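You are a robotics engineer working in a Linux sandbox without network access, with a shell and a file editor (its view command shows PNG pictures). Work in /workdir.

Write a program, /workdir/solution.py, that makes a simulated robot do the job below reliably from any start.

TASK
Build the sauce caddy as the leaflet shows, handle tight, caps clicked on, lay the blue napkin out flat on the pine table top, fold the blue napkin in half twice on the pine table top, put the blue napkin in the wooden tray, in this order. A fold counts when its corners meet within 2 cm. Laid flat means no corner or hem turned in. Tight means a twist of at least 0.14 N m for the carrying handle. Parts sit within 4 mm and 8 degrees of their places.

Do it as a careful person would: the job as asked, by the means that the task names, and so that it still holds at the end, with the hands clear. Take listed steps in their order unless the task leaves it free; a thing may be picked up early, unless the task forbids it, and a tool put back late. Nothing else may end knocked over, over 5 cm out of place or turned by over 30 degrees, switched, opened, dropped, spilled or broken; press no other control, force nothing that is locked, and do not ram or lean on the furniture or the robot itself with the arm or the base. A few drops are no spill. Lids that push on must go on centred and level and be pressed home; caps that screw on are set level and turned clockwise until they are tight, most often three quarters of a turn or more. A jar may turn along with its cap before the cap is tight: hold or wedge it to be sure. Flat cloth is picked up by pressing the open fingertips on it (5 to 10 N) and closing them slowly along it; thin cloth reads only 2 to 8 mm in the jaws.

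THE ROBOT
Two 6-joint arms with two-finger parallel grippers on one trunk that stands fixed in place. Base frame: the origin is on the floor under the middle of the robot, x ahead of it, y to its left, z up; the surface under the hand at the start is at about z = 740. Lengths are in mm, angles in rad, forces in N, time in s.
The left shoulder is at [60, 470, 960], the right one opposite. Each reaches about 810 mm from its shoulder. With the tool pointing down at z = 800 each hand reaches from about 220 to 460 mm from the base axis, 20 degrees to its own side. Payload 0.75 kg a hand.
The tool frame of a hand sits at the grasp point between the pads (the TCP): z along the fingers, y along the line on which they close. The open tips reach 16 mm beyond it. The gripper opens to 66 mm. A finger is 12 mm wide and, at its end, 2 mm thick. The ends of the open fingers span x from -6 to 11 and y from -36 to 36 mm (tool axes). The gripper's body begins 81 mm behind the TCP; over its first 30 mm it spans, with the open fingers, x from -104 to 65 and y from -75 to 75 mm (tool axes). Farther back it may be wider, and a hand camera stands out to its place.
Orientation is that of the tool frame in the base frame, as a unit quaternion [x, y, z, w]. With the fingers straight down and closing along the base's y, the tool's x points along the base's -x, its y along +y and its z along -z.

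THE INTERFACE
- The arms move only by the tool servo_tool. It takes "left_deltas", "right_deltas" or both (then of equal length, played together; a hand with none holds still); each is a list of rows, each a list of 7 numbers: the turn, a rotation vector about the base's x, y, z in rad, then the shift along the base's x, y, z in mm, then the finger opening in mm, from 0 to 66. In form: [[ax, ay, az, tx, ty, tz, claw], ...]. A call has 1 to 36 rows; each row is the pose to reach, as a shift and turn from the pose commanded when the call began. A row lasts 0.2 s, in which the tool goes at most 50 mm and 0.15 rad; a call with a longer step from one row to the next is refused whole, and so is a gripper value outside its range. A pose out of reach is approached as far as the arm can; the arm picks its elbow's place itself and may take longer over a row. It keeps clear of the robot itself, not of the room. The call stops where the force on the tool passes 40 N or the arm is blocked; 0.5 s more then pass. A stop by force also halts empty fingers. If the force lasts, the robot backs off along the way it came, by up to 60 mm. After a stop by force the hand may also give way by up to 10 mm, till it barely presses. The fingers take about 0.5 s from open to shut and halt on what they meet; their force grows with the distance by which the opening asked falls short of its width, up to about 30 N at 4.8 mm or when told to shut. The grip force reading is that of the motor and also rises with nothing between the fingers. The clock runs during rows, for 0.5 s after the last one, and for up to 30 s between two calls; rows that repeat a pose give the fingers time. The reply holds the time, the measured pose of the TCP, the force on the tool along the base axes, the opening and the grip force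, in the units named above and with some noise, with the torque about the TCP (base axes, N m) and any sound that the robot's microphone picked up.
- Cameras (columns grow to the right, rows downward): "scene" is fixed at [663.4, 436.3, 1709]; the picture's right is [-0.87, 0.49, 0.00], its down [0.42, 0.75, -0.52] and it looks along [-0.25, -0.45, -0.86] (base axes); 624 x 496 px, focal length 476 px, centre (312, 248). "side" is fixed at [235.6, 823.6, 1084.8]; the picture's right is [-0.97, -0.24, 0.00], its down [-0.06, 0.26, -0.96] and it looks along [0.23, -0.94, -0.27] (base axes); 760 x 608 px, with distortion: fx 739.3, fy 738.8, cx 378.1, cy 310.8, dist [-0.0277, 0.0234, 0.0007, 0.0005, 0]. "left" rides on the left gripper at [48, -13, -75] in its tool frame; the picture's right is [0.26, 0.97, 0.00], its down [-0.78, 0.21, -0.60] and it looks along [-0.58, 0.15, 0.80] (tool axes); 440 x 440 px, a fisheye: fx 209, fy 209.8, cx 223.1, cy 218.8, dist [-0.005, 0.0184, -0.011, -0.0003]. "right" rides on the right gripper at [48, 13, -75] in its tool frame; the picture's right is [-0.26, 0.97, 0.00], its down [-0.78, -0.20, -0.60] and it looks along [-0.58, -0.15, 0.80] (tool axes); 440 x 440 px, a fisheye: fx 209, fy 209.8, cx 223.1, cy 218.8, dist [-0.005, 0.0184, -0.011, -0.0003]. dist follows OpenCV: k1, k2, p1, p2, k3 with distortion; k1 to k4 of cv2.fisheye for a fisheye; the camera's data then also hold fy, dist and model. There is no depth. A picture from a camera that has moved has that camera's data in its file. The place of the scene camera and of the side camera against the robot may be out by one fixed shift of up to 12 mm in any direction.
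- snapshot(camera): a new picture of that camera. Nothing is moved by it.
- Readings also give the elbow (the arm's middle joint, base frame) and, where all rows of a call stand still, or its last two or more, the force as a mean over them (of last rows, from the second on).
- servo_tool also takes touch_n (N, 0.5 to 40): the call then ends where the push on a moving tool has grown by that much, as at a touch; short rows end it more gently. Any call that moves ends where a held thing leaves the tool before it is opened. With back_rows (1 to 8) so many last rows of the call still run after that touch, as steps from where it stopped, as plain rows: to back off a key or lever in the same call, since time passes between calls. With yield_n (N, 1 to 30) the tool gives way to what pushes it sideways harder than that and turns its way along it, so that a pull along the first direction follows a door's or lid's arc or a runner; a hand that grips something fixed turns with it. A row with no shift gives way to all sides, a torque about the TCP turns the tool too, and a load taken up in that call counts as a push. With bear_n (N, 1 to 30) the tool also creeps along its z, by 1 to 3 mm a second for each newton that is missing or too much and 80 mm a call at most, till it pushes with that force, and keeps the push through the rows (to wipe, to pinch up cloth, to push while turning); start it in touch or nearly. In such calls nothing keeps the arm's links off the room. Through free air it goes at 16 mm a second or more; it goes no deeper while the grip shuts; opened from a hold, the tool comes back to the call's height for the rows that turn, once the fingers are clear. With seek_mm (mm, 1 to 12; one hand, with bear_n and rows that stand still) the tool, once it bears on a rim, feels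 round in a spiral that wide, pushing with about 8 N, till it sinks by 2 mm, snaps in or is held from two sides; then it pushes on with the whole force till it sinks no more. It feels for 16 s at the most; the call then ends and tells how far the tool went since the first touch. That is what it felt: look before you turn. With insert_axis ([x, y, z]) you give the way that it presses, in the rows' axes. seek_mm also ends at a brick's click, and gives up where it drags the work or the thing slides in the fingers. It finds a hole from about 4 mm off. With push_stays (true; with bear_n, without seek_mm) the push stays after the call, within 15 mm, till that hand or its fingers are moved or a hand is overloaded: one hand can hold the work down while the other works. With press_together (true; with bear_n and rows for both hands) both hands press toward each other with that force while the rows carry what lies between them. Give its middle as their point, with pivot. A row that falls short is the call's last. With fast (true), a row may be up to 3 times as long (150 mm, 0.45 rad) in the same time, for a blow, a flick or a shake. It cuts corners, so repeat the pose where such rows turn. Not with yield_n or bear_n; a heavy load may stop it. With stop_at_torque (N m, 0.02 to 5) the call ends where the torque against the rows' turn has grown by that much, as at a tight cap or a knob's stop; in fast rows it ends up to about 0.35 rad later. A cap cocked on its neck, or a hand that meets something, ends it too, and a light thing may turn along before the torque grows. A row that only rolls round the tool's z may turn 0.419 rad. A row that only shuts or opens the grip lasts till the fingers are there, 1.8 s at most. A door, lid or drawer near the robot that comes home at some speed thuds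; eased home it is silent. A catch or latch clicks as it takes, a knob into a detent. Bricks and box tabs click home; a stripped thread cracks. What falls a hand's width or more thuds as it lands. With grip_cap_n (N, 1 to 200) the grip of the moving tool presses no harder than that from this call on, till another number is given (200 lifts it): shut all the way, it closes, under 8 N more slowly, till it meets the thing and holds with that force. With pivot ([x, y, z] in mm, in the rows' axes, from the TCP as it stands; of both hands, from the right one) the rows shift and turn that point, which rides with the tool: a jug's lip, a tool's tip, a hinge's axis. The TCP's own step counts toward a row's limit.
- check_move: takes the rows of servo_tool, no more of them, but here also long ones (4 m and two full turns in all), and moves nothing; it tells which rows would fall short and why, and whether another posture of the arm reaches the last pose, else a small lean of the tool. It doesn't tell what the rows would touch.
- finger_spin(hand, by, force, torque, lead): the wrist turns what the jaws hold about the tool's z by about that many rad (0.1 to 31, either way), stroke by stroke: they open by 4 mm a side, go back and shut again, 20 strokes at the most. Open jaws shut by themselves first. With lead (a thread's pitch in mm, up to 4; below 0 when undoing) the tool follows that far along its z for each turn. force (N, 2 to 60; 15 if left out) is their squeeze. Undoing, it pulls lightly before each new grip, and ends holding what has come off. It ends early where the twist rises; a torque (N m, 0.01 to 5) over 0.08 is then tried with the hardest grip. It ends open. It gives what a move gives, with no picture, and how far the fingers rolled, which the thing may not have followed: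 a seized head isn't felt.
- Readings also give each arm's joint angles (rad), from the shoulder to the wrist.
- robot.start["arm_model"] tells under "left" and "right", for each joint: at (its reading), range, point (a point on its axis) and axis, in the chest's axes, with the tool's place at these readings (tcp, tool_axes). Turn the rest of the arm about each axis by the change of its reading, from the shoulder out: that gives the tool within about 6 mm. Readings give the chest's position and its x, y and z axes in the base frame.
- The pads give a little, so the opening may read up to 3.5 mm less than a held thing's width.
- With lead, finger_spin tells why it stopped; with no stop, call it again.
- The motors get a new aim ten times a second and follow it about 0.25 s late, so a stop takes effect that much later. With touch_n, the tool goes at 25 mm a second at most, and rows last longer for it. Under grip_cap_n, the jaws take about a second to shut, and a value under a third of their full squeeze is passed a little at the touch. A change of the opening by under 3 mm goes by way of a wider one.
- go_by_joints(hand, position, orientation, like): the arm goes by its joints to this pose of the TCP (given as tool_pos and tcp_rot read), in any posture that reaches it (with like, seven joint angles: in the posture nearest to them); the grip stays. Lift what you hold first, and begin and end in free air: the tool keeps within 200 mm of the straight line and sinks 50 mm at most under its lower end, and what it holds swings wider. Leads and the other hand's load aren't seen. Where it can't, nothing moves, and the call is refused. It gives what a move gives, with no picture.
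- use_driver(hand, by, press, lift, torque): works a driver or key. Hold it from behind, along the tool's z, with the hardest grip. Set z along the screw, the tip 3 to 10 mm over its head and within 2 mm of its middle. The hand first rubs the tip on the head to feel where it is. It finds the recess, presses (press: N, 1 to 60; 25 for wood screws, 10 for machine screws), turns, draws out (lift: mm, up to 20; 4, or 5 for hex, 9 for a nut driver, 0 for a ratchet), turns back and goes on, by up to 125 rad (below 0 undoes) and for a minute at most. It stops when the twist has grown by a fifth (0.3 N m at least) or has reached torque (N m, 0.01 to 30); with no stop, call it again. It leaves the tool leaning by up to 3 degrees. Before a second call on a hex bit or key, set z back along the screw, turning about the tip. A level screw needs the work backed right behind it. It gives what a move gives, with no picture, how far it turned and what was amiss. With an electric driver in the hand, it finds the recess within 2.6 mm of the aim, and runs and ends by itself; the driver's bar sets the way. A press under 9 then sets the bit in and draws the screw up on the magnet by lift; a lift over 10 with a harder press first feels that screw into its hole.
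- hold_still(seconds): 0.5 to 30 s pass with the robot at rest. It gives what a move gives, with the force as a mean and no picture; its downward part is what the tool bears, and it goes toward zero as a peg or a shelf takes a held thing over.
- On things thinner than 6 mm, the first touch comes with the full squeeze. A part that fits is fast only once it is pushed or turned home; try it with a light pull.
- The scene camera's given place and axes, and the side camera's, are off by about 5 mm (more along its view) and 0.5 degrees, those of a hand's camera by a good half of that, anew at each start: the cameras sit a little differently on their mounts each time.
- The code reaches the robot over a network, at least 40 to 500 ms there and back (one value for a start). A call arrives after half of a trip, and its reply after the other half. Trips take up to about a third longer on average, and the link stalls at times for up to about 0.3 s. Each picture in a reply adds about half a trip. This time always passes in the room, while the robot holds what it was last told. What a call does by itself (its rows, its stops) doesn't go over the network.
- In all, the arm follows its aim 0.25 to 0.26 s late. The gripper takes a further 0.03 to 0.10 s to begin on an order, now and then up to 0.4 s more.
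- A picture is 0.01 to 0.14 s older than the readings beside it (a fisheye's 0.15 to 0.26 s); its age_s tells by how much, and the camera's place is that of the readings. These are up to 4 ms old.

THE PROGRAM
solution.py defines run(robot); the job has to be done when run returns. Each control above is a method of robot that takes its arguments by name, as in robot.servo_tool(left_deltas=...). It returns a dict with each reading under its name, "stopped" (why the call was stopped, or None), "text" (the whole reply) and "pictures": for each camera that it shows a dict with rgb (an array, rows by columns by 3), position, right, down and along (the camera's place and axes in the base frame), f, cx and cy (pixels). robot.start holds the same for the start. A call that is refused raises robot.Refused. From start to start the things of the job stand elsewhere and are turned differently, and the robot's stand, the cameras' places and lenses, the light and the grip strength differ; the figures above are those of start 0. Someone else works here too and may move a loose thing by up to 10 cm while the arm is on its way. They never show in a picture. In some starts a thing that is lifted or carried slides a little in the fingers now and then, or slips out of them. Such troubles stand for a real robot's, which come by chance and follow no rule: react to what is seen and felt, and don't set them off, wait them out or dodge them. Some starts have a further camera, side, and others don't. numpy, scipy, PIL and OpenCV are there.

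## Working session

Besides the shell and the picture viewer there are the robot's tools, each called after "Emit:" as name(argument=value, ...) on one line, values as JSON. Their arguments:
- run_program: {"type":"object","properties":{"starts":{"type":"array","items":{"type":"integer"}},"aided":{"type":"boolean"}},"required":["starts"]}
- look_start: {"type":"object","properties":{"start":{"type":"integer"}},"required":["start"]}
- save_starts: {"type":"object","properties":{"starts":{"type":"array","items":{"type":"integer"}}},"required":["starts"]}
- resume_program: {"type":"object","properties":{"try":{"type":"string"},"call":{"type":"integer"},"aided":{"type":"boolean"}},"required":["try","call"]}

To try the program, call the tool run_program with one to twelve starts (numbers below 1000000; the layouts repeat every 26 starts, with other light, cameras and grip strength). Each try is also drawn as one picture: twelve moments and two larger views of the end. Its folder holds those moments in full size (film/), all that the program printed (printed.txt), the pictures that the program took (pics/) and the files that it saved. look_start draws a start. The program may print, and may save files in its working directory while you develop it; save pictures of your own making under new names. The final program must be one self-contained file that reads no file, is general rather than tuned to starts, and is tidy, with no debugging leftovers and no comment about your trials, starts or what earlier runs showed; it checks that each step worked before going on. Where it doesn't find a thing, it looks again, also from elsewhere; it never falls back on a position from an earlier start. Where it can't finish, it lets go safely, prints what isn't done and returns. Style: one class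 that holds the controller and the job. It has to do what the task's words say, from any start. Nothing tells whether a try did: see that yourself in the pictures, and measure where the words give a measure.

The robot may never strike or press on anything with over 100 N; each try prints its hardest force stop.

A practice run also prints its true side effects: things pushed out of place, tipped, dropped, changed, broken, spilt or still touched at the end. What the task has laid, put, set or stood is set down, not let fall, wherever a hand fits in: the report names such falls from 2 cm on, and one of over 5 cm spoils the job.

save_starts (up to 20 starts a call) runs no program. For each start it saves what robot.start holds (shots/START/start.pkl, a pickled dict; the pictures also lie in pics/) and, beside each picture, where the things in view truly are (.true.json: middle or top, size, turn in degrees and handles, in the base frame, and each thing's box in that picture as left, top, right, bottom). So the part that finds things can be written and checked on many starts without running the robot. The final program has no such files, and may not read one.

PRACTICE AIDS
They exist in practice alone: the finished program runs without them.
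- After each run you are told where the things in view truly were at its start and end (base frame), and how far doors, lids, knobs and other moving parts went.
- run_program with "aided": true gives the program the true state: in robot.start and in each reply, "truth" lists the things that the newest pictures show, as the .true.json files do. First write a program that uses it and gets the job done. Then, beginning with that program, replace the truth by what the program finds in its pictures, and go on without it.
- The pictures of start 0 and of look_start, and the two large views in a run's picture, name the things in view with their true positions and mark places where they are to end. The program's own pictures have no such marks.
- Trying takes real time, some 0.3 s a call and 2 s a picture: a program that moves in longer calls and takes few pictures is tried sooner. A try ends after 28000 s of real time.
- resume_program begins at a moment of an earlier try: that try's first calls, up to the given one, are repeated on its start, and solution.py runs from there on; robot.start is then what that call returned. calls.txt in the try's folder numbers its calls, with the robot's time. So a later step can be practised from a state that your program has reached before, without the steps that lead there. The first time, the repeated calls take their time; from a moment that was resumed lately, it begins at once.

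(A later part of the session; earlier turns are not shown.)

View /workdir/v/a.png

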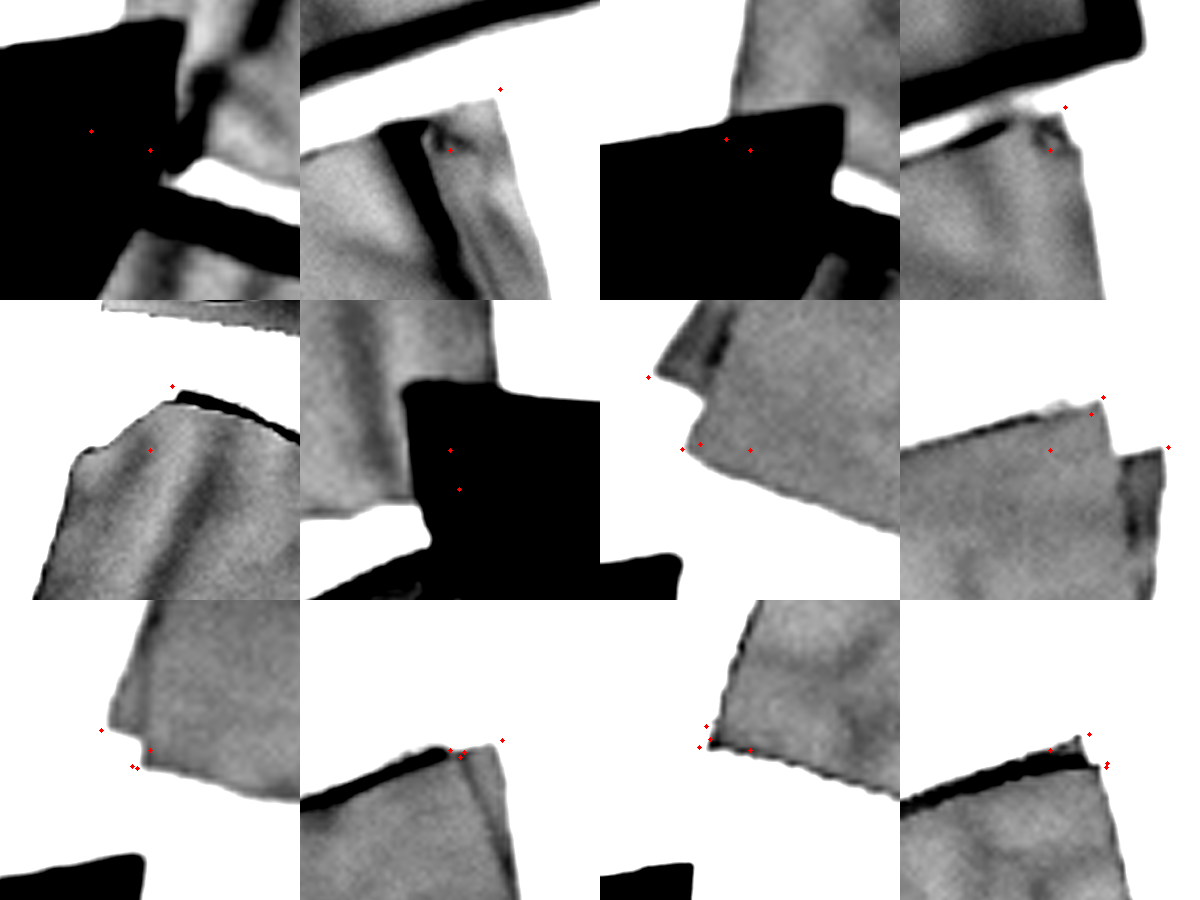

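```bash
cd /workdir/dev; for s in 8 112 164 190 242; do echo == $s; sed -n '/STEP fold_along/,/STEP tray/p' ../runs/079_start$s/log.txt | grep "HANG\|MOM\|LANDED\|STOP" | grep -v swivelled | sed "s/, /,/g; s/  */ /g; s/\[('.*)\] tips/tips/; s/np.float64//g" | cut -c1-200; done; for s in 34 138 86; do echo == $s;  sed -n '/STEP fold_along/,/swivelled/p' ../runs/079_start$s/log.txt | cut -c1-250; done
```

```text
== 8
239 t487 MOM [(0.48),(0.46)]
240 t488 MOM [(0.0),(0.35)]
241 t489 MOM [(0.02),(0.43)]
242 t490 MOM [(0.06),(0.37)]
243 t491 LANDED {'left': [7.8,-9.7,5.1,0.001],'right': [10.5,11.5,3.8,0.012]}
244 t491 HANG landed [[575,-83,741],[565,-92,749],[284,-98,748],[291,-96,746]] tips [427. 16. 745.] [430. -63. 744.] span 78.6 Fy 4.7 -1.9 g 62.7 62.6
246 t500 HANG shut [[545,-88,741],[533,-92,750],[312,-88,749],[317,-85,746]] tips [430. 14. 745.] [429. -60. 744.] span 74.8 Fy 1.3 0.9 g 2.7 4.6
250 t507 HANG hung [[305,-91,788],[309,-78,792],[264,-77,784],[275,-70,783]] tips [279. 27. 901.] [283. -69. 902.] span 96.2 Fy -5.1 4.4 g 2.2 3.4
252 t511 HANG taut [[302,-89,788],[306,-76,792],[266,-75,784],[277,-68,783]] tips [278. 28. 902.] [282. -68. 903.] span 96.8 Fy -5.8 5.6 g 2.2 3.4
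254 t516 HANG down [[345,-83,741],[359,-81,741],[342,-78,751],[342,-71,745]] tips [461. 28. 755.] [463. -69. 754.] span 97.0 Fy 1.1 -0.3 g 2.2 3.3
258 t522 HANG off [[346,-81,741],[361,-80,741],[344,-74,751],[344,-68,746]] tips [474. 35. 849.] [471. -74. 850.] span 108.7 Fy 0.2 4.0 g 30.0 30.0
== 112
239 t526 MOM [(0.37),(0.4)]
240 t527 MOM [(0.05),(0.27)]
241 t528 MOM [(0.08),(0.64)]
242 t530 MOM [(0.09),(0.57)]
243 t531 LANDED {'left': [11.1,-11.6,5.2,0.002],'right': [10.3,9.0,3.7,0.011]}
244 t531 HANG landed [[286,-78,742],[574,-79,741],[568,-100,741],[286,-105,746]] tips [432. 25. 745.] [428. -69. 744.] span 93.6 Fy 3.1 -0.8 g 63.1 63.0
246 t540 HANG shut [[314,-79,741],[554,-80,741],[540,-104,741],[316,-107,745]] tips [431. 23. 745.] [427. -69. 744.] span 91.2 Fy 1.8 0.1 g 2.9 1.9
250 t548 HANG hung [[269,-45,768],[264,-22,746],[283,-99,786],[271,-97,788]] tips [280. 38. 902.] [280. -78. 901.] span 116.5 Fy -1.7 4.0 g 2.5 1.9
252 t552 HANG taut [[271,-43,770],[261,-19,746],[278,-96,786],[269,-95,790]] tips [276. 43. 903.] [278. -77. 901.] span 119.5 Fy -6.1 3.5 g 2.5 1.9
254 t558 HANG down [[322,-43,742],[305,-14,751],[351,-103,741],[346,-98,749]] tips [462. 41. 752.] [461. -77. 756.] span 118.4 Fy 0.5 -1.6 g 2.5 2.1
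258 t564 HANG off [[325,-42,742],[307,-13,751],[353,-101,741],[350,-97,749]] tips [476. 46. 851.] [473. -83. 850.] span 128.6 Fy -0.2 4.4 g 29.9 30.3
== 164
253 t492 MOM [(0.4),(0.48)]
254 t493 MOM [(0.07),(0.19)]
254 t493 LANDED {'left': [8.6,-9.2,4.7,0.0],'right': [9.4,10.0,4.2,0.004]}
255 t493 HANG landed [[576,-78,744],[566,-97,744],[286,-100,749],[284,-77,748]] tips [427. 26. 745.] [429. -68. 744.] span 93.2 Fy 5.3 -3.0 g 62.6 62.7
257 t504 HANG shut [[549,-79,744],[537,-96,744],[320,-105,742],[317,-80,745]] tips [430. 25. 745.] [433. -67. 744.] span 91.9 Fy 1.7 0.2 g 4.1 2.7
261 t511 HANG hung [[299,1,743],[290,-93,790],[262,-87,784],[267,-37,762]] tips [280. 37. 901.] [281. -77. 902.] span 114.2 Fy -3.8 3.0 g 2.2 2.2
263 t514 HANG taut [[295,4,742],[289,-90,789],[261,-85,784],[264,-32,762]] tips [276. 41. 902.] [279. -76. 902.] span 117.4 Fy -5.8 5.2 g 2.2 2.2
265 t520 HANG down [[317,5,742],[362,-96,741],[343,-91,741],[317,-20,754]] tips [462. 39. 753.] [462. -76. 754.] span 115.6 Fy -3.5 -1.4 g 2.6 2.2
270 t526 HANG off [[319,6,741],[369,-96,741],[348,-91,741],[321,-20,755]] tips [478. 44. 850.] [471. -82. 851.] span 125.6 Fy -0.2 2.8 g 29.5 29.7
== 190
256 t510 MOM [(0.48),(0.45)]
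257 t511 MOM [(0.12),(0.17)]
257 t511 LANDED {'left': [9.1,-12.1,5.0,0.001],'right': [6.5,7.9,4.1,0.008]}
258 t511 HANG landed [[562,-105,748],[551,-108,746],[280,-89,742],[280,-88,741]] tips [433. 5. 745.] [421. -70. 744.] span 76.4 Fy 5.1 -4.0 g 63.2 63.0
260 t520 HANG shut [[532,-110,747],[522,-111,745],[309,-93,745],[308,-91,741]] tips [436. 5. 745.] [424. -70. 744.] span 75.3 Fy -0.8 1.4 g 8.4 2.6
264 t527 HANG hung [[293,-75,783],[300,-77,792],[270,-79,783],[274,-48,769]] tips [283. 27. 901.] [283. -67. 902.] span 94.8 Fy -3.1 2.7 g 2.8 2.6
266 t533 HANG down [[344,-70,741],[361,-62,743],[337,-76,741],[320,-43,741]] tips [459. 28. 754.] [457. -67. 754.] span 94.7 Fy -3.2 3.6 g 2.8 2.7
269 t538 HANG off [[343,-70,741],[361,-62,743],[337,-76,741],[319,-43,741]] tips [475. 27. 851.] [469. -68. 852.] span 95.7 Fy -0.5 3.9 g 29.6 29.2
== 242
238 t561 MOM [(0.33),(0.43)]
239 t562 MOM [(0.04),(0.35)]
240 t564 MOM [(0.11),(0.69)]
241 t566 MOM [(0.03),(0.58)]
242 t568 LANDED {'left': [9.1,-13.5,5.0,0.001],'right': [9.6,9.8,4.2,0.011]}
243 t568 HANG landed [[561,-113,749],[557,-113,753],[281,-88,744],[287,-95,747]] tips [434. 9. 745.] [422. -69. 744.] span 79.3 Fy 5.2 -1.5 g 62.7 63.7
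245 t574 HANG shut [[536,-113,748],[525,-113,752],[301,-78,745],[307,-85,748]] tips [436. 8. 745.] [419. -67. 744.] span 76.1 Fy -0.4 2.2 g 2.7 3.3
249 t583 HANG hung [[296,-78,770],[296,-89,786],[269,-86,786],[275,-85,783]] tips [282. 31. 901.] [282. -70. 901.] span 101.1 Fy -3.5 3.7 g 2.3 2.9
251 t590 HANG down [[328,-84,741],[347,-87,741],[343,-88,750],[340,-88,749]] tips [459. 32. 751.] [459. -68. 754.] span 100.0 Fy -0.8 -3.4 g 2.4 2.9
255 t597 HANG off [[329,-85,741],[348,-88,741],[346,-90,749],[344,-91,748]] tips [471. 35. 852.] [469. -71. 851.] span 106.4 Fy 0.6 3.7 g 30.5 30.4
== 34
234 t465 STEP fold_along B
234 t465 > swivel ([[431.6, -220.5, 742.0], [437.5, 76.0, 742.0], [296.4, 70.4, 742.0], [299.8, -221.3, 742.0]])
234 t465 > hover ({left:rec,right:rec})
236 t470 = hover True gaps 0.0 0.0
238 t473   settle 2 [ 0.4 -0.9 -0.7] [-0.4 -0.2  0.5]
239 t475   settle 1 [-1.3  0.4  0.1] [ 0.2  0.2 -0. ]
241 t476 HANG swivelled [[297, -221, 741], [308, -212, 749], [292, 68, 746], [302, 73, 741]] [('10', 16), ('32', 12)] tips [324.  41. 748.] [ 407. -194.  743.] span 248.5 Fy -0.6 -1.1 g 0.0 0.0
== 138
216 t430 STEP fold_along B
216 t430 > swivel ([[308.2, -157.7, 742.0], [450.3, -146.2, 742.0], [414.3, 146.5, 742.0], [276.7, 135.2, 742.0]])
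216 t430 > hover ({left:rec,right:rec})
218 t435 = hover True gaps 0.0 0.0
219 t437   settle 1 [-0.4 -0.2  0.1] [ 0.1  0.  -0.1]
220 t438   settle 1 [-0.6 -0.2 -1.8] [-0.4  0.3  0.3]
224 t450 HANG swivelled [[565, -98, 742], [565, -98, 743], [271, -91, 748], [268, -88, 741]] [('10', 1), ('32', 8)] tips [297. -64. 741.] [550.  28. 743.] span 269.3 Fy 5.5 -3.0 g 0.0 0.0
== 86
270 t621 STEP fold_along B
270 t621 > swivel ([[440.5, -140.5, 742.0], [471.5, 148.4, 742.0], [324.6, 162.2, 742.0], [301.9, -130.0, 742.0]])
270 t621 > hover ({left:rec,right:rec})
272 t629 = hover True gaps 0.0 0.0
273 t630   settle 1 [-0.1  0.5 -0.7] [ 0.2 -0.1 -0.1]
274 t632   settle 1 [ 0.6  0.1 -0. ] [ 0.1 -0.4 -0.1]
278 t645 HANG swivelled [[273, -75, 740], [569, -84, 741], [572, -94, 741], [299, -73, 741]] [('21', 10), ('30', 26)] tips [301. -71. 741.] [544.  26. 744.] span 261.0 Fy 6.8 -4.4 g 0.0 0.0
```

```bash
cd /workdir/dev; SKIP="swivelled taut" MM=300 python3 fv.py 79 360 5 8:221:262 112:221:262 164:232:274 190:238:273 242:220:259
```

```text
(no output)
```

View /workdir/v/a.png

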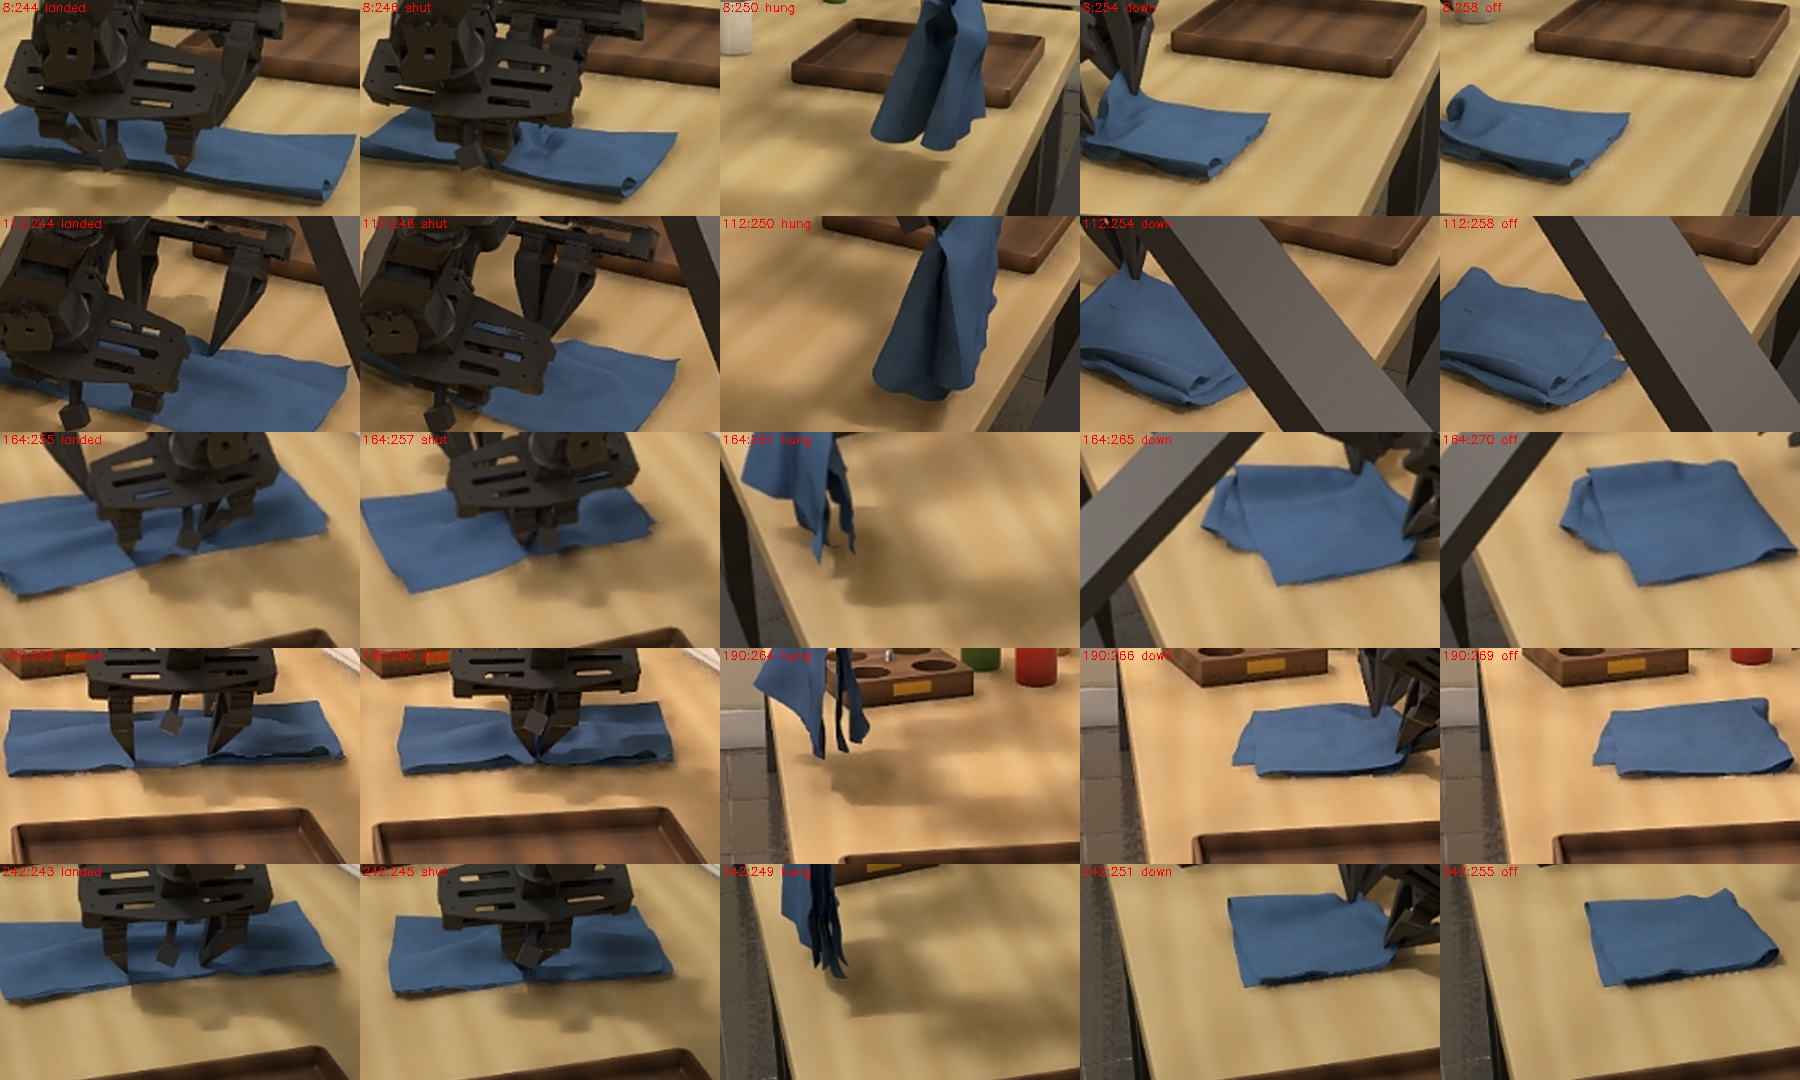

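```bash
cd /workdir/dev; sed -n '/swivelled/,/NAP view/p' ../runs/079_start138/log.txt | cut -c1-220; sed -n '/swivelled/,/NAP view/p' ../runs/079_start86/log.txt | cut -c1-220; sed -n '/> smooth_corners/,/NAP view/p' ../runs/079_start294/log.txt | cut -c1-220;  sed -n '/HANG off/,/STEP fold_along/p' ../runs/079_start8/log.txt | head -24| cut -c1-220; cat ../src/70_planning.py
```

```text
224 t450 HANG swivelled [[565, -98, 742], [565, -98, 743], [271, -91, 748], [268, -88, 741]] [('10', 1), ('32', 8)] tips [297. -64. 741.] [550.  28. 743.] span 269.3 Fy 5.5 -3.0 g 0.0 0.0
228 t454   measure tray [ 378.9 -353.   740. ] d [ 0.2  0.1 -0. ] axis [0. 0.] share 0.84 [T [377.0, -354.0] z[740.0, 762.0] tilt 0 yaw -91.0]
228 t454 NAP view [[500, -196, 743], [497, -196, 743], [347, 35, 748], [342, 45, 741]] open 50 760.0 [('10', 3), ('32', 13)]
278 t645 HANG swivelled [[273, -75, 740], [569, -84, 741], [572, -94, 741], [299, -73, 741]] [('21', 10), ('30', 26)] tips [301. -71. 741.] [544.  26. 744.] span 261.0 Fy 6.8 -4.4 g 0.0 0.0
282 t650   measure tray [ 382. -355.  740.] d [ 2.7 -0.2 -0. ] axis [-0. -0.] share 0.88 [T [377.0, -354.0] z[740.0, 762.0] tilt 0 yaw -91.0]
282 t650 NAP view [[308, -12, 745], [519, -138, 741], [516, -150, 741], [354, 0, 745]] open 44 787.0 [('21', 12), ('30', 48)]
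245 t525 > smooth_corners ([[580.2, -167.9, 742.0], [579.4, 114.0, 742.0], [299.9, 127.9, 742.0], [291.0, -161.2, 742.0]],[1.0, 0.0, 0.0])
245 t525 > hover ({left:rec,right:rec})
247 t530 = hover True gaps 0.3 0.0
248 t532   settle 1 [1.  0.8 1.6] [-0.2 -0.2  0.2]
249 t534   settle 1 [ 0.8 -1.5 -0.5] [0.1 0.1 0.2]
253 t541 HANG smoothed [[585, 116, 741], [579, -174, 741], [287, -159, 741], [303, 121, 745]] [] tips [575. 110. 818.] [ 574. -164.  817.] span 274.2 Fy 0.1 1.4 g 46.2 45.5
253 t541 > smooth_corners ([[580.2, -167.9, 742.0], [579.4, 114.0, 742.0], [299.9, 127.9, 742.0], [291.0, -161.2, 742.0]],[-1.0, -0.0, -0.0])
253 t541 > hover ({left:rec,right:rec})
255 t548 = hover True gaps 0.1 0.0
256 t549   settle 1 [-1.  1. -2.] [ 0.5  0.3 -0. ]
257 t550   settle 1 [-0.5  1.2  1.2] [ 0.4 -0.3  0.1]
261 t558 HANG smoothed [[577, 84, 741], [543, -206, 741], [254, -174, 741], [290, 116, 745]] [] tips [301. 123. 820.] [ 293. -155.  819.] span 278.2 Fy -1.0 1.0 g 46.3 46.2
265 t565   measure tray [ 379.1 -354.5  740. ] d [ 0.2  0.  -0. ] axis [-0. -0.] share 0.77 [T [377.0, -354.0] z[740.0, 762.0] tilt 0 yaw -91.0]
265 t565 NAP view [[577, 84, 741], [543, -206, 741], [254, -174, 741], [290, 116, 745]] open 98 747.0 []
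201 t412 HANG off [[309, -169, 741], [302, -165, 751], [311, 126, 751], [312, 118, 747]] [('10', 13), ('32', 9)] tips [318. 115. 848.] [ 316. -160.  848.] span 274.9 Fy 0.7 0.0 g 29.3 29.8
205 t415   measure tray [ 380.4 -355.6  740. ] d [-0.  -0.3 -0. ] axis [ 0. -0.] share 0.94 [T [377.0, -354.0] z[740.0, 762.0] tilt 0 yaw -91.0]
205 t415 NAP view [[309, -169, 741], [302, -165, 751], [311, 126, 751], [312, 118, 747]] open 50 756.0 [('10', 13), ('32', 9)]
205 t415    area 204 [(446, -172, 91, 4), (453, 124, 87, 6), (318, 122, 98, 2), (308, -170, 89, 4)]
205 t415 > smooth_corners ([[449.3, -172.7, 742.0], [456.1, 123.6, 742.0], [313.6, 121.3, 742.0], [305.9, -168.0, 742.0]],[-1.0, -0.0, -0.0])
205 t415 > hover ({left:rec,right:rec})
207 t424 = hover True gaps 0.2 0.0
209 t427   settle 2 [ 0.4  1.2 -0.5] [ 0.2  0.4 -0. ]
210 t428   settle 1 [0.2 0.4 1. ] [ 0.3 -0.3  0.1]
214 t435 HANG smoothed [[278, -179, 741], [270, -169, 749], [309, 120, 749], [310, 112, 746]] [('10', 15), ('32', 9)] tips [318. 118. 818.] [ 310. -166.  816.] span 284.7 Fy -0.8 1.3 g 45.8 45.8
214 t435 > give_up_hold ()
220 t445   measure tray [ 380.3 -355.6  740. ] d [-0.1  0.  -0. ] axis [ 0. -0.] share 0.97 [T [377.0, -354.0] z[740.0, 762.0] tilt 0 yaw -91.0]
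220 t445 NAP view [[278, -179, 741], [270, -169, 749], [309, 120, 749], [310, 112, 746]] open 50 757.0 [('10', 15), ('32', 9)]
220 t445    area 204 [(413, -192, 91, 3), (450, 101, 91, 4), (313, 117, 89, 3), (279, -172, 80, 10)]
220 t445 FLAW 8.695013381423156 [297. 145. 293. 140.]
220 t445 STEP fold_along A
258 t522 HANG off [[346, -81, 741], [361, -80, 741], [344, -74, 751], [344, -68, 746]] [('10', 15), ('20', 12), ('21', 21), ('30', 14), ('31', 21), ('32', 8)] tips [474.  35. 849.] [471. -74. 850.] span 108.7 Fy 0.2 4.0 
258 t522 > give_up_hold ()
262 t525   measure tray [ 380.5 -355.6  740. ] d [ 0.  -0.4 -0. ] axis [ 0. -0.] share 0.94 [T [377.0, -354.0] z[740.0, 762.0] tilt 0 yaw -91.0]
262 t525 NAP view [[346, -81, 741], [361, -80, 741], [344, -74, 751], [344, -68, 746]] open 24 773.0 [('10', 15), ('20', 12), ('21', 21), ('30', 14), ('31', 21), ('32', 8)]
262 t525    area 136 [(493, -73, 80, 8), (485, 26, 98, 9), (355, 63, 89, 4), (348, -79, 91, 4)]
262 t525 FLAW 21.602510555200823 [130. 124. 145. 153.]
262 t525 STEP tray
262 t525 > look_at ([380.5, -355.6, 740.0],arr)
    # ------------------------------------------------------------ planning

    def arm_spheres(self, hand, track, gap=None):
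        """Spheres that cover the arm and its load, for each set of joint angles."""
        arm = self.arms[hand]
        body = hand_spheres(hand, self.gap(hand) if gap is None else gap)
        for thing in self.carried(hand) if gap is None else ():
            pos, rot = compose(invert(self.tool(hand)), (thing.pos, thing.rot))
            spheres = thing_spheres(thing)
            body = np.vstack([body, np.c_[spheres[:, :3] @ rot.T + pos, spheres[:, 3]]])
        centres = []
        for q in track:
            elbow, wrist, rot = arm_frames(hand, q + arm.error.value[:6])
            centres.append(np.vstack([(body[:, :3] + UP * HAND_LENGTH) @ rot.T + wrist,
                                      np.linspace(elbow, wrist, 6)]))
        return np.array(centres) + arm.error.value[6:], np.r_[body[:, 3], [48] * 6]

    def clearance(self, hand, track, gap=None, ignore=()):
        """How far the arm keeps from everything; given a gap, as if empty and the other parked."""
        centres, radii = self.arm_spheres(hand, track, gap)
        room = centres[..., 2] - TABLE + np.where(radii < 8, 30, 0)
        room = np.minimum(room, norm((centres - SHOULDER[hand])[..., :2]) - 90
                          + 3 * np.maximum(centres[..., 2] - SHOULDER[hand][2], 0))
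        room = np.minimum(room, block_distance(centres[..., ::2] - STAND))
        skipped = [thing.name for thing in (*ignore, *self.carried(hand))]
        for thing in self.things.values():
            if thing.pos is not None and thing.name not in skipped:
                room = np.minimum(room, distance_to(thing, centres))
        if len(self.heap):
            room = np.minimum(room, KDTree(self.heap).query(centres, distance_upper_bound=120)[0] - 4)
        if gap is None:
            others, sizes = self.arm_spheres(OTHER[hand], [self.joints(OTHER[hand])])
            for centre, size in zip(others[0][sizes > 10], sizes[sizes > 10]):
                room = np.minimum(room, norm(centres - centre) - size - 10)
        return (room - radii).min(1)

    def apart(self, tracks):
        """How far the arms keep from each other on tracks that they follow together."""
        if len(tracks) < 2:
            return np.inf
        (a, size_a), (b, size_b) = [self.arm_spheres(hand, track[::-2], OPEN) for hand, track in tracks.items()]
        return (norm(a[:, :, None] - b[:, None]) - size_a[:, None] - size_b).min()

    def swing_to(self, poses, **options):
        """Swings one arm or both to their poses, on a way as wide as keeps them apart."""
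        direct = {hand: self.swing(hand, pose) for hand, pose in poses.items()}
        bow = np.outer(np.sin(np.linspace(0, np.pi, 25)).clip(0) ** .7, np.eye(6)[0])
        choices = [{hand: list(track - width * bow) for hand, track in direct.items()} for width in (0, .1, .2, .3)]
        self.follow(max(choices, key=lambda tracks: min(round(self.apart(tracks), 0), 40)), **options)

    def awkwardness(self, hand, poses, gap, headroom=0., ignore=()):
        """A cost for each pose, which is come at from above; infinite where it can't be taken."""
        joints = np.array([[self.joints_for(hand, raised(pose, height))
                            for height in np.linspace(0, headroom, 3 if headroom else 1)]
                           for pose in poses])
        cost = np.full(len(poses), np.inf)
        fine = within_limits(joints).all(1)
        if fine.any():
            q = joints[fine]
            room = self.clearance(hand, q.reshape(-1, 6), gap, ignore).reshape(len(q), -1).min(1)
            cost[fine] = (np.where(room > 1, 4 * np.exp(-room.clip(0) / 8), np.inf)
                          + 1.5 * ramp(q[:, :, 2].min(1), 1.1, .5) ** 2 + 1.5 * ramp(abs(q[:, 0, 4]), .6, 0) ** 2
                          + ramp(q[:, 0, 1], 1.1, 1.2) + .3 * q[:, 0, 3] ** 2 + .04 * q[:, 0, 5] ** 2)
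        return cost

    def overhead(self, hand, pose, z):
        """The pose raised to a height, and drawn in as far as the arm's reach demands."""
        pos = at_height(pose[0], max(z, pose[0][2]))
        least_bend = JOINT_LOW[2] - .05 + .4 * ramp(pos[2] - pose[0][2], 60, 120)
        for _ in range(20):
            if self.joints_for(hand, (pos, pose[1]))[2] > least_bend:
                break
            pos = pos + 12 * unit((SHOULDER[hand] - pos) * (1, 1, 0))
        return pos, pose[1]

    def travel(self, hand, pose, speed=1.):
        for _ in range(4):
            self.follow({hand: self.way_to(hand, pose)}, speed, rest=2)
            if norm(self.tool(hand)[0] - pose[0]) < 30:
                return
        raise RuntimeError(f'the {hand} arm does not get to where it is sent')

    def way_to(self, hand, pose):
        """A track to a pose in free air that keeps clear of everything."""
        ways = []
        for z in (0, 880, 920, 960, 1000, 1050, 1100, 1160):
            track = self.line(hand, [self.overhead(hand, self.tool(hand), z)])
            top = self.joints_for(hand, self.overhead(hand, pose, z))
            track += list(np.linspace(track[-1], top, 30)) + self.line(hand, [pose], top)
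            room = self.clearance(hand, track)
            ways.append((min(room[12:44].min(), 30), -z, track))
            if ways[-1][0] == 30:
                break
        return max(ways)[2]

    def park(self, hand):
        if norm(self.tool(hand)[0] - self.rest_pose(hand)[0]) > 40:
            self.travel(hand, self.rest_pose(hand))

    def best_grasp(self, hand, thing, pose, tilt, gap, ignore=()):
        """The cost and heading of the best grasp at this tilt, were the thing at this pose."""
        headings = bearing((pose[0] - SHOULDER[hand]) @ pose[1]) * (pose[1][2, 2] > .9) + np.arange(24) * np.pi / 12
        cost = self.awkwardness(hand, [grasp_on(thing, pose, heading, tilt) for heading in headings],
                                gap, HOVER, [thing, *ignore])
        return cost.min(), headings[cost.argmin()]

    def grasp_costs(self, hand, thing, pose, play, tilts=TILTS):
        gap = min(OPEN, grasp_of(thing)[2] + play)
        return np.array([self.best_grasp(hand, thing, pose, tilt, gap, self.mates(thing, pose))[0]
                         + (.5 if tilt >= 0 else 1.5) * abs(tilt) for tilt in tilts])

    def mates(self, thing, pose):
        """The part that the thing is joined to, if the pose is its seat."""
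        return [thing.base] if norm(pose[0] - self.seat(thing)[0]) < 1 else []

    def viewpoint(self, target, places):
        """The hand and pose, with the camera at one of the places, from which to see a point best."""
        options = []
        for hand in self.empty_hands():
            poses, penalties = [], []
            for place, heading, tilt in product(places, np.arange(12) * np.pi / 6, (0, .35, .7)):
                rot = pointing(heading, tilt)
                off_axis = np.arccos(unit(target - place) @ rot[:, 2])
                if off_axis < .3 or (off_axis < .75 and -.3 < unit(target - place) @ rot[:, 0] < .05):
                    poses.append((place - rot @ self.cameras[hand].mount[0], rot))
                    penalties.append(off_axis + norm(target - place) / 300
                                     + norm(place - self.tool(hand)[0]) / 1500)
            if poses:
                cost = self.awkwardness(hand, [raised(pose, -20) for pose in poses], OPEN, 20) + penalties
                options.append((cost.min(), hand, poses[cost.argmin()]))
        cost, hand, pose = min(options, default=(np.inf, None, None))
        return (hand, pose) if np.isfinite(cost) else None

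    def look_at(self, target, places):
        """The views of a point from the best of the places: one, or none if no hand gets there."""
        found = self.viewpoint(target, places)
        if not found:
            return []
        hand, pose = found
        self.park(OTHER[hand])
        self.arms[hand].gap = OPEN
        self.travel(hand, pose)
        return [self.look(hand)]
```

```bash
cd /workdir; cat src/10_geometry.py src/30_room.py
```

```text
"""Builds the sauce caddy, then spreads the napkin, folds it twice and lays it in the tray.

Lengths are in mm and angles in rad. A pose is a position and a rotation matrix in the base
frame. The arms and cameras are calibrated against the things on the table at the start, and
every thing is looked at again just before and after it is handled.
"""
from itertools import permutations, product
from types import SimpleNamespace as Record

import cv2
import numpy as np
from scipy.interpolate import CubicHermiteSpline
from scipy.ndimage import gaussian_filter1d, minimum_filter1d
from scipy.spatial import KDTree
from scipy.spatial.transform import Rotation

FAR, LEFT, UP = np.eye(3)
TABLE = 740.
GAMMA = 1.9

STEPS = ('build the sauce caddy', 'lay the napkin flat', 'fold it in half', 'fold it in half again',
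         'put it in the tray')

# The robot.
HANDS = ('left', 'right')
SIDE = {'left': 1, 'right': -1}
OTHER = {'left': 'right', 'right': 'left'}
SHOULDER = {hand: np.array([60., 470. * SIDE[hand], 960.]) for hand in HANDS}
UPPER_ARM, CRANK, FOREARM, HAND_LENGTH = 305.94, 0.1974, 300., 199.7
JOINT_LOW = np.array([-2.9, -1.7, 0.52, -2.9, -1.7, -2.9])
JOINT_HIGH = np.array([2.9, 1.205, 2.9, 2.9, 2.08, 2.9])
STAND = np.array([130., 860.])  # The x and z of the upper front edge of what the arms stand on.
WRIST_STIFFNESS = 16.  # N m for each rad.
OPEN, HOVER = 66., 55.
FINGERTIP = np.array([3.7, 0., 16.])
TILTS = np.array([0, .15, .3, .45, .6, .7, .8, .9, 1., 1.2, 1.45, -.15, -.3, -.5])
# The inner and outer edge of the shut finger on the tool's +y side: (outward along y, tip, root).
FINGER_EDGES = [(-1, (-2.7, .15, 12), (-19.7, 5, -35)), (1, (9.35, 2.85, 12), (14.7, 14.65, -15))]
# The left hand's first views: its place, the spot it points at, its heading. The right mirrors it.
SURVEY = [(330, 540, 1090, 430, 440, -.3), (500, 600, 1040, 520, 420, -1.4),
          (540, 340, 1020, 530, 290, -2.2), (390, 380, 980, 400, 240, -.4),
          (320, 230, 1110, 450, 170, -.2), (400, 50, 1050, 500, -20, -.5),
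          (410, 100, 990, 450, 190, 1.), (470, 310, 1010, 620, 300, 0.)]

# The things. Round ones are given by their outline, as (radius, height) from the foot up.
PROFILE = {
    'bottle': [(20.5, 0), (22.5, 2), (22.5, 72), (12, 83), (12, 93.5), (10.5, 95)],
    'cap': [(15.6, 0), (15.8, 14), (5, 15), (2.3, 32)],
    'salt': [(20.5, 0), (22.5, 2), (22.5, 69), (17, 74.5), (8, 76)],
    'handle': [(12, 0), (12, 12), (6, 13), (6, 114), (10, 114), (15, 120), (15, 136), (10, 142)],
}
CYLINDERS = {'bottle': [(22.5, 0, 78), (12, 78, 95)], 'cap': [(16, 0, 14), (5, 14, 32)],
             'salt': [(22.5, 0, 76)], 'handle': [(12, 0, 12), (6, 12, 114), (15, 114, 142)]}
# Where each part is gripped: the height on it, that point's place in the tool frame, the width there.
GRASP = {'bottle': (90., (3, 0, 11), 24.), 'cap': (8., (3, 0, 11), 32.),
         'salt': (62., (3, 0, 9), 45.), 'handle': (128., (0, 0, 4), 30.)}
# The tilts at which fallen parts come to rest, and where they are gripped then.
FALLS = {'bottle': [1.571], 'cap': [1.571, 2.2], 'salt': [1.571], 'handle': [1.546]}
FALLEN_GRASP = {'bottle': (58., (3, 0, 6), 45.), 'cap': (8., (3, 0, 9), 32.),
                'salt': (56., (3, 0, 6), 45.), 'handle': (75., (3, 0, 7), 12.)}
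CAP_TILTS = (-.6, .85)  # The tool's tilts at which it can set a cap on the table.
BOX = {'caddy': (68., 68., 28.), 'tray': (110., 110., 22.), 'table': (350., 700., 0.)}
WELL_OFFSET, WELL_RADIUS, WELL_FLOOR = 36., 23.4, 8.
CAP_SEAT = 84.
NAPKIN, FLAT, HALVED = 300., 289., 145.
LEAFLET_HALF, LEAFLET_LEAN, LEAFLET_HEIGHT, LEAFLET_DEPTH = 210., 152., 265., 193.
SAUCES = ('green', 'yellow', 'red')
# The leaflet's plan, seen from above with the caddy's brass plate toward -y.
WELL_OF = {'red': (-1, 1), 'yellow': (1, 1), 'green': (-1, -1), 'white': (1, -1)}


# ---------------------------------------------------------------- geometry

def rot_x(angle):
    c, s = np.cos(angle), np.sin(angle)
    return np.array([[1., 0, 0], [0, c, -s], [0, s, c]])


def rot_y(angle):
    c, s = np.cos(angle), np.sin(angle)
    return np.array([[c, 0, s], [0, 1., 0], [-s, 0, c]])


def rot_z(angle):
    c, s = np.cos(angle), np.sin(angle)
    return np.array([[c, -s, 0], [s, c, 0], [0, 0, 1.]])


def turn(vector):
    return cv2.Rodrigues(np.array(vector, float))[0]


def turn_vector(rot):
    return Rotation.from_matrix(rot).as_rotvec()


def norm(v):
    return np.linalg.norm(v, axis=-1)


def unit(v):
    return v / (norm(v)[..., None] + 1e-9)


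def bearing(v):
    return np.arctan2(v[1], v[0])


def wrap(angle, period=2 * np.pi):
    return (angle + period / 2) % period - period / 2


def least_turned(rot, former):
    """Of the four rotations in which a square looks the same, the nearest to the former one."""
    return rot_z(wrap(bearing((rot @ former.T)[:, 0]), np.pi / 2)) @ former


def at_height(point, z):
    return np.array([point[0], point[1], z], float)


def compose(a, b):
    return a[0] + a[1] @ b[0], a[1] @ b[1]


def invert(pose):
    return -pose[0] @ pose[1], pose[1].T


def ring(radius, z, count):
    angle = np.arange(count) * 2 * np.pi / count
    return np.c_[radius * np.cos(angle), radius * np.sin(angle), np.full(count, float(z))]


def grid(centre, half_x, half_y, step):
    x, y = np.meshgrid(np.arange(-half_x, half_x + .1, step), np.arange(-half_y, half_y + .1, step))
    return np.c_[x.ravel(), y.ravel(), np.zeros(x.size)] + centre


def pointing(heading, tilt=0., spin=0.):
    """A tool that points down, tilted toward the heading, then spun about its own z."""
    return rot_z(heading) @ rot_y(np.pi - tilt) @ rot_z(spin)


def aimed(direction, heading):
    """A tool that points along the direction, with its camera looking toward the heading."""
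    z = unit(direction)
    y = unit(np.cross(rot_z(heading)[:, 0], z))
    return np.c_[np.cross(y, z), y, z]


def arm_frames(hand, q):
    """Elbow, wrist and tool rotation at the joint angles q."""
    sign = -SIDE[hand]
    upper = rot_z(sign * q[0]) @ rot_y(q[1] + CRANK)
    fore = upper @ rot_y(q[2] - CRANK)
    elbow = SHOULDER[hand] + upper[:, 2] * UPPER_ARM
    rot = fore @ rot_z(sign * q[3]) @ rot_y(q[4]) @ rot_z(sign * q[5])
    return elbow, elbow + fore[:, 2] * FOREARM, rot


def forward(hand, q):
    _, wrist, rot = arm_frames(hand, q)
    return wrist + rot[:, 2] * HAND_LENGTH, rot


def inverse(hand, pos, rot, roll=0.):
    """Joint angles for a pose, the forearm's nearest to roll; beyond reach, the stretched arm's."""
    sign = -SIDE[hand]
    wrist = pos - rot[:, 2] * HAND_LENGTH - SHOULDER[hand]
    span = norm(wrist)
    heading, pitch = bearing(wrist), np.arccos(wrist[2] / span)
    excess = UPPER_ARM ** 2 - FOREARM ** 2
    upper = pitch - np.arccos(min(1., (span ** 2 + excess) / (2 * UPPER_ARM * span)))
    fore = pitch + np.arccos(np.clip((span ** 2 - excess) / (2 * FOREARM * span), -1, 1))
    m = (rot_z(heading) @ rot_y(fore)).T @ rot
    bend = 1 if np.cos(sign * np.arctan2(m[1, 2], m[0, 2]) - roll) > 0 else -1
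    return np.array([sign * heading, upper - CRANK, fore - upper + CRANK,
                     sign * bearing(bend * m[:, 2]), bend * np.arccos(np.clip(m[2, 2], -1, 1)),
                     sign * np.arctan2(bend * m[2, 1], -bend * m[2, 0])])


def sag(q):
    """How far the joints give way under the arm's weight."""
    upper, fore = np.sin([q[1] + CRANK, q[1] + q[2]])
    return np.array([0, .019 * upper + .008 * fore, .007 * fore, 0, 0, 0])


def within_limits(q):
    return ((q > JOINT_LOW) & (q < JOINT_HIGH)).all(-1)


def between(a, b, count):
    """Evenly spaced poses after a, up to b."""
    swing = turn_vector(b[1] @ a[1].T)
    return [(a[0] + (b[0] - a[0]) * t, turn(swing * t) @ a[1])
            for t in np.arange(1, count + 1) / count]


# ---------------------------------------------------------------- room to move

def hand_spheres(hand, gap):
    """Spheres (x, y, z, radius) that cover the gripper, in the tool frame."""
    spheres = [(-12, 0, -112, 34), (-75, 0, -116, 28), (-97, 0, -116, 28), (0, 0, -150, 42),
               (0, 0, -200, 45), (53, -13 * SIDE[hand], -84, 17), (20, 0, -92, 16)]
    spheres += [(x, y * half, -90, 19) for x, half in ((0, 62), (-22, 40)) for y in np.linspace(-1, 1, 7)]
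    for z, y, radius, xs in ((12, 1, 4, (0, 7)), (0, 4.5, 5, (-3, 3, 8)), (-14, 8.5, 7, (-6, 8)),
                             (-29, 14, 11, (-9, 12)), (-48, 17, 13, (-13, 16)), (-66, 17, 13, (-14, 14))):
        spheres += [(x, side * (gap / 2 + y), z, radius) for x in xs for side in (-1, 1)]
    return np.array(spheres, float)


def thing_spheres(thing):
    if thing.kind == 'caddy':
        return np.c_[grid(UP * 22, 50, 50, 25), np.full(25, 22)]
    return np.array([(0, 0, z, radius) for radius, low, high in CYLINDERS[thing.kind]
                     for z in np.linspace(low + radius, max(low + radius, high - radius / 2), 4)])


def block_distance(excess):
    return norm(np.maximum(excess, 0)) + np.minimum(excess.max(-1), 0)


def distance_to(thing, points):
    local = (points - thing.pos) @ thing.rot
    x, y, z = np.moveaxis(local, -1, 0)
    if thing.kind == 'table':
        return BOX['table'][0] - x
    if thing.kind == 'leaflet':
        face = (z * LEAFLET_LEAN - x * LEAFLET_HEIGHT) / np.hypot(LEAFLET_LEAN, LEAFLET_HEIGHT)
        depth = np.max([face, x - LEAFLET_DEPTH, z - LEAFLET_HEIGHT], 0)
        return block_distance(np.stack([depth, abs(y) - LEAFLET_HALF], -1)) - 8
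    if thing.kind == 'tray':
        half, _, top = BOX['tray']
        return block_distance(np.stack([abs(np.maximum(abs(x), abs(y)) - half + 3) - 3, z - top], -1))
    if thing.kind == 'caddy':
        return block_distance(abs(local) - BOX['caddy'])
    return np.min([block_distance(np.stack([np.hypot(x, y) - radius, np.maximum(low - z, z - high)], -1))
                   for radius, low, high in CYLINDERS[thing.kind]], 0)


def room_among(things, points):
    """How far places on the table are from its edges and from the things."""
    return np.min([(BOX['table'] - abs(points - thing.pos))[..., :2].min(-1) - 10 if thing.kind == 'table'
                   else distance_to(thing, points + UP * 10) for thing in things if thing.pos is not None], 0)


def hull_points(thing):
    if thing.kind in BOX:
        local = np.vstack([grid(UP * z, 1, 1, .5) for z in (0, 1)]) * BOX[thing.kind]
    else:
        local = np.vstack([ring(radius, z, 12) for radius, z in PROFILE[thing.kind]])
    return local @ thing.rot.T + thing.pos


def raised(pose, height):
    return pose[0] + UP * height, pose[1]


def pinch_pose(point, rot):
    """The tool's pose with its fingertips on the table."""
    return at_height(point, TABLE + 5 * abs(rot[2, 0])) - rot @ FINGERTIP, rot


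def grasp_of(thing):
    return (FALLEN_GRASP if thing.fall else GRASP)[thing.kind]


def grasp_on(thing, pose, heading, tilt):
    """The tool's pose for gripping a round thing that has this pose."""
    height, between_pads, _ = grasp_of(thing)
    rot = pointing(heading, tilt)
    return compose(pose, (UP * height - rot @ between_pads, rot))
```

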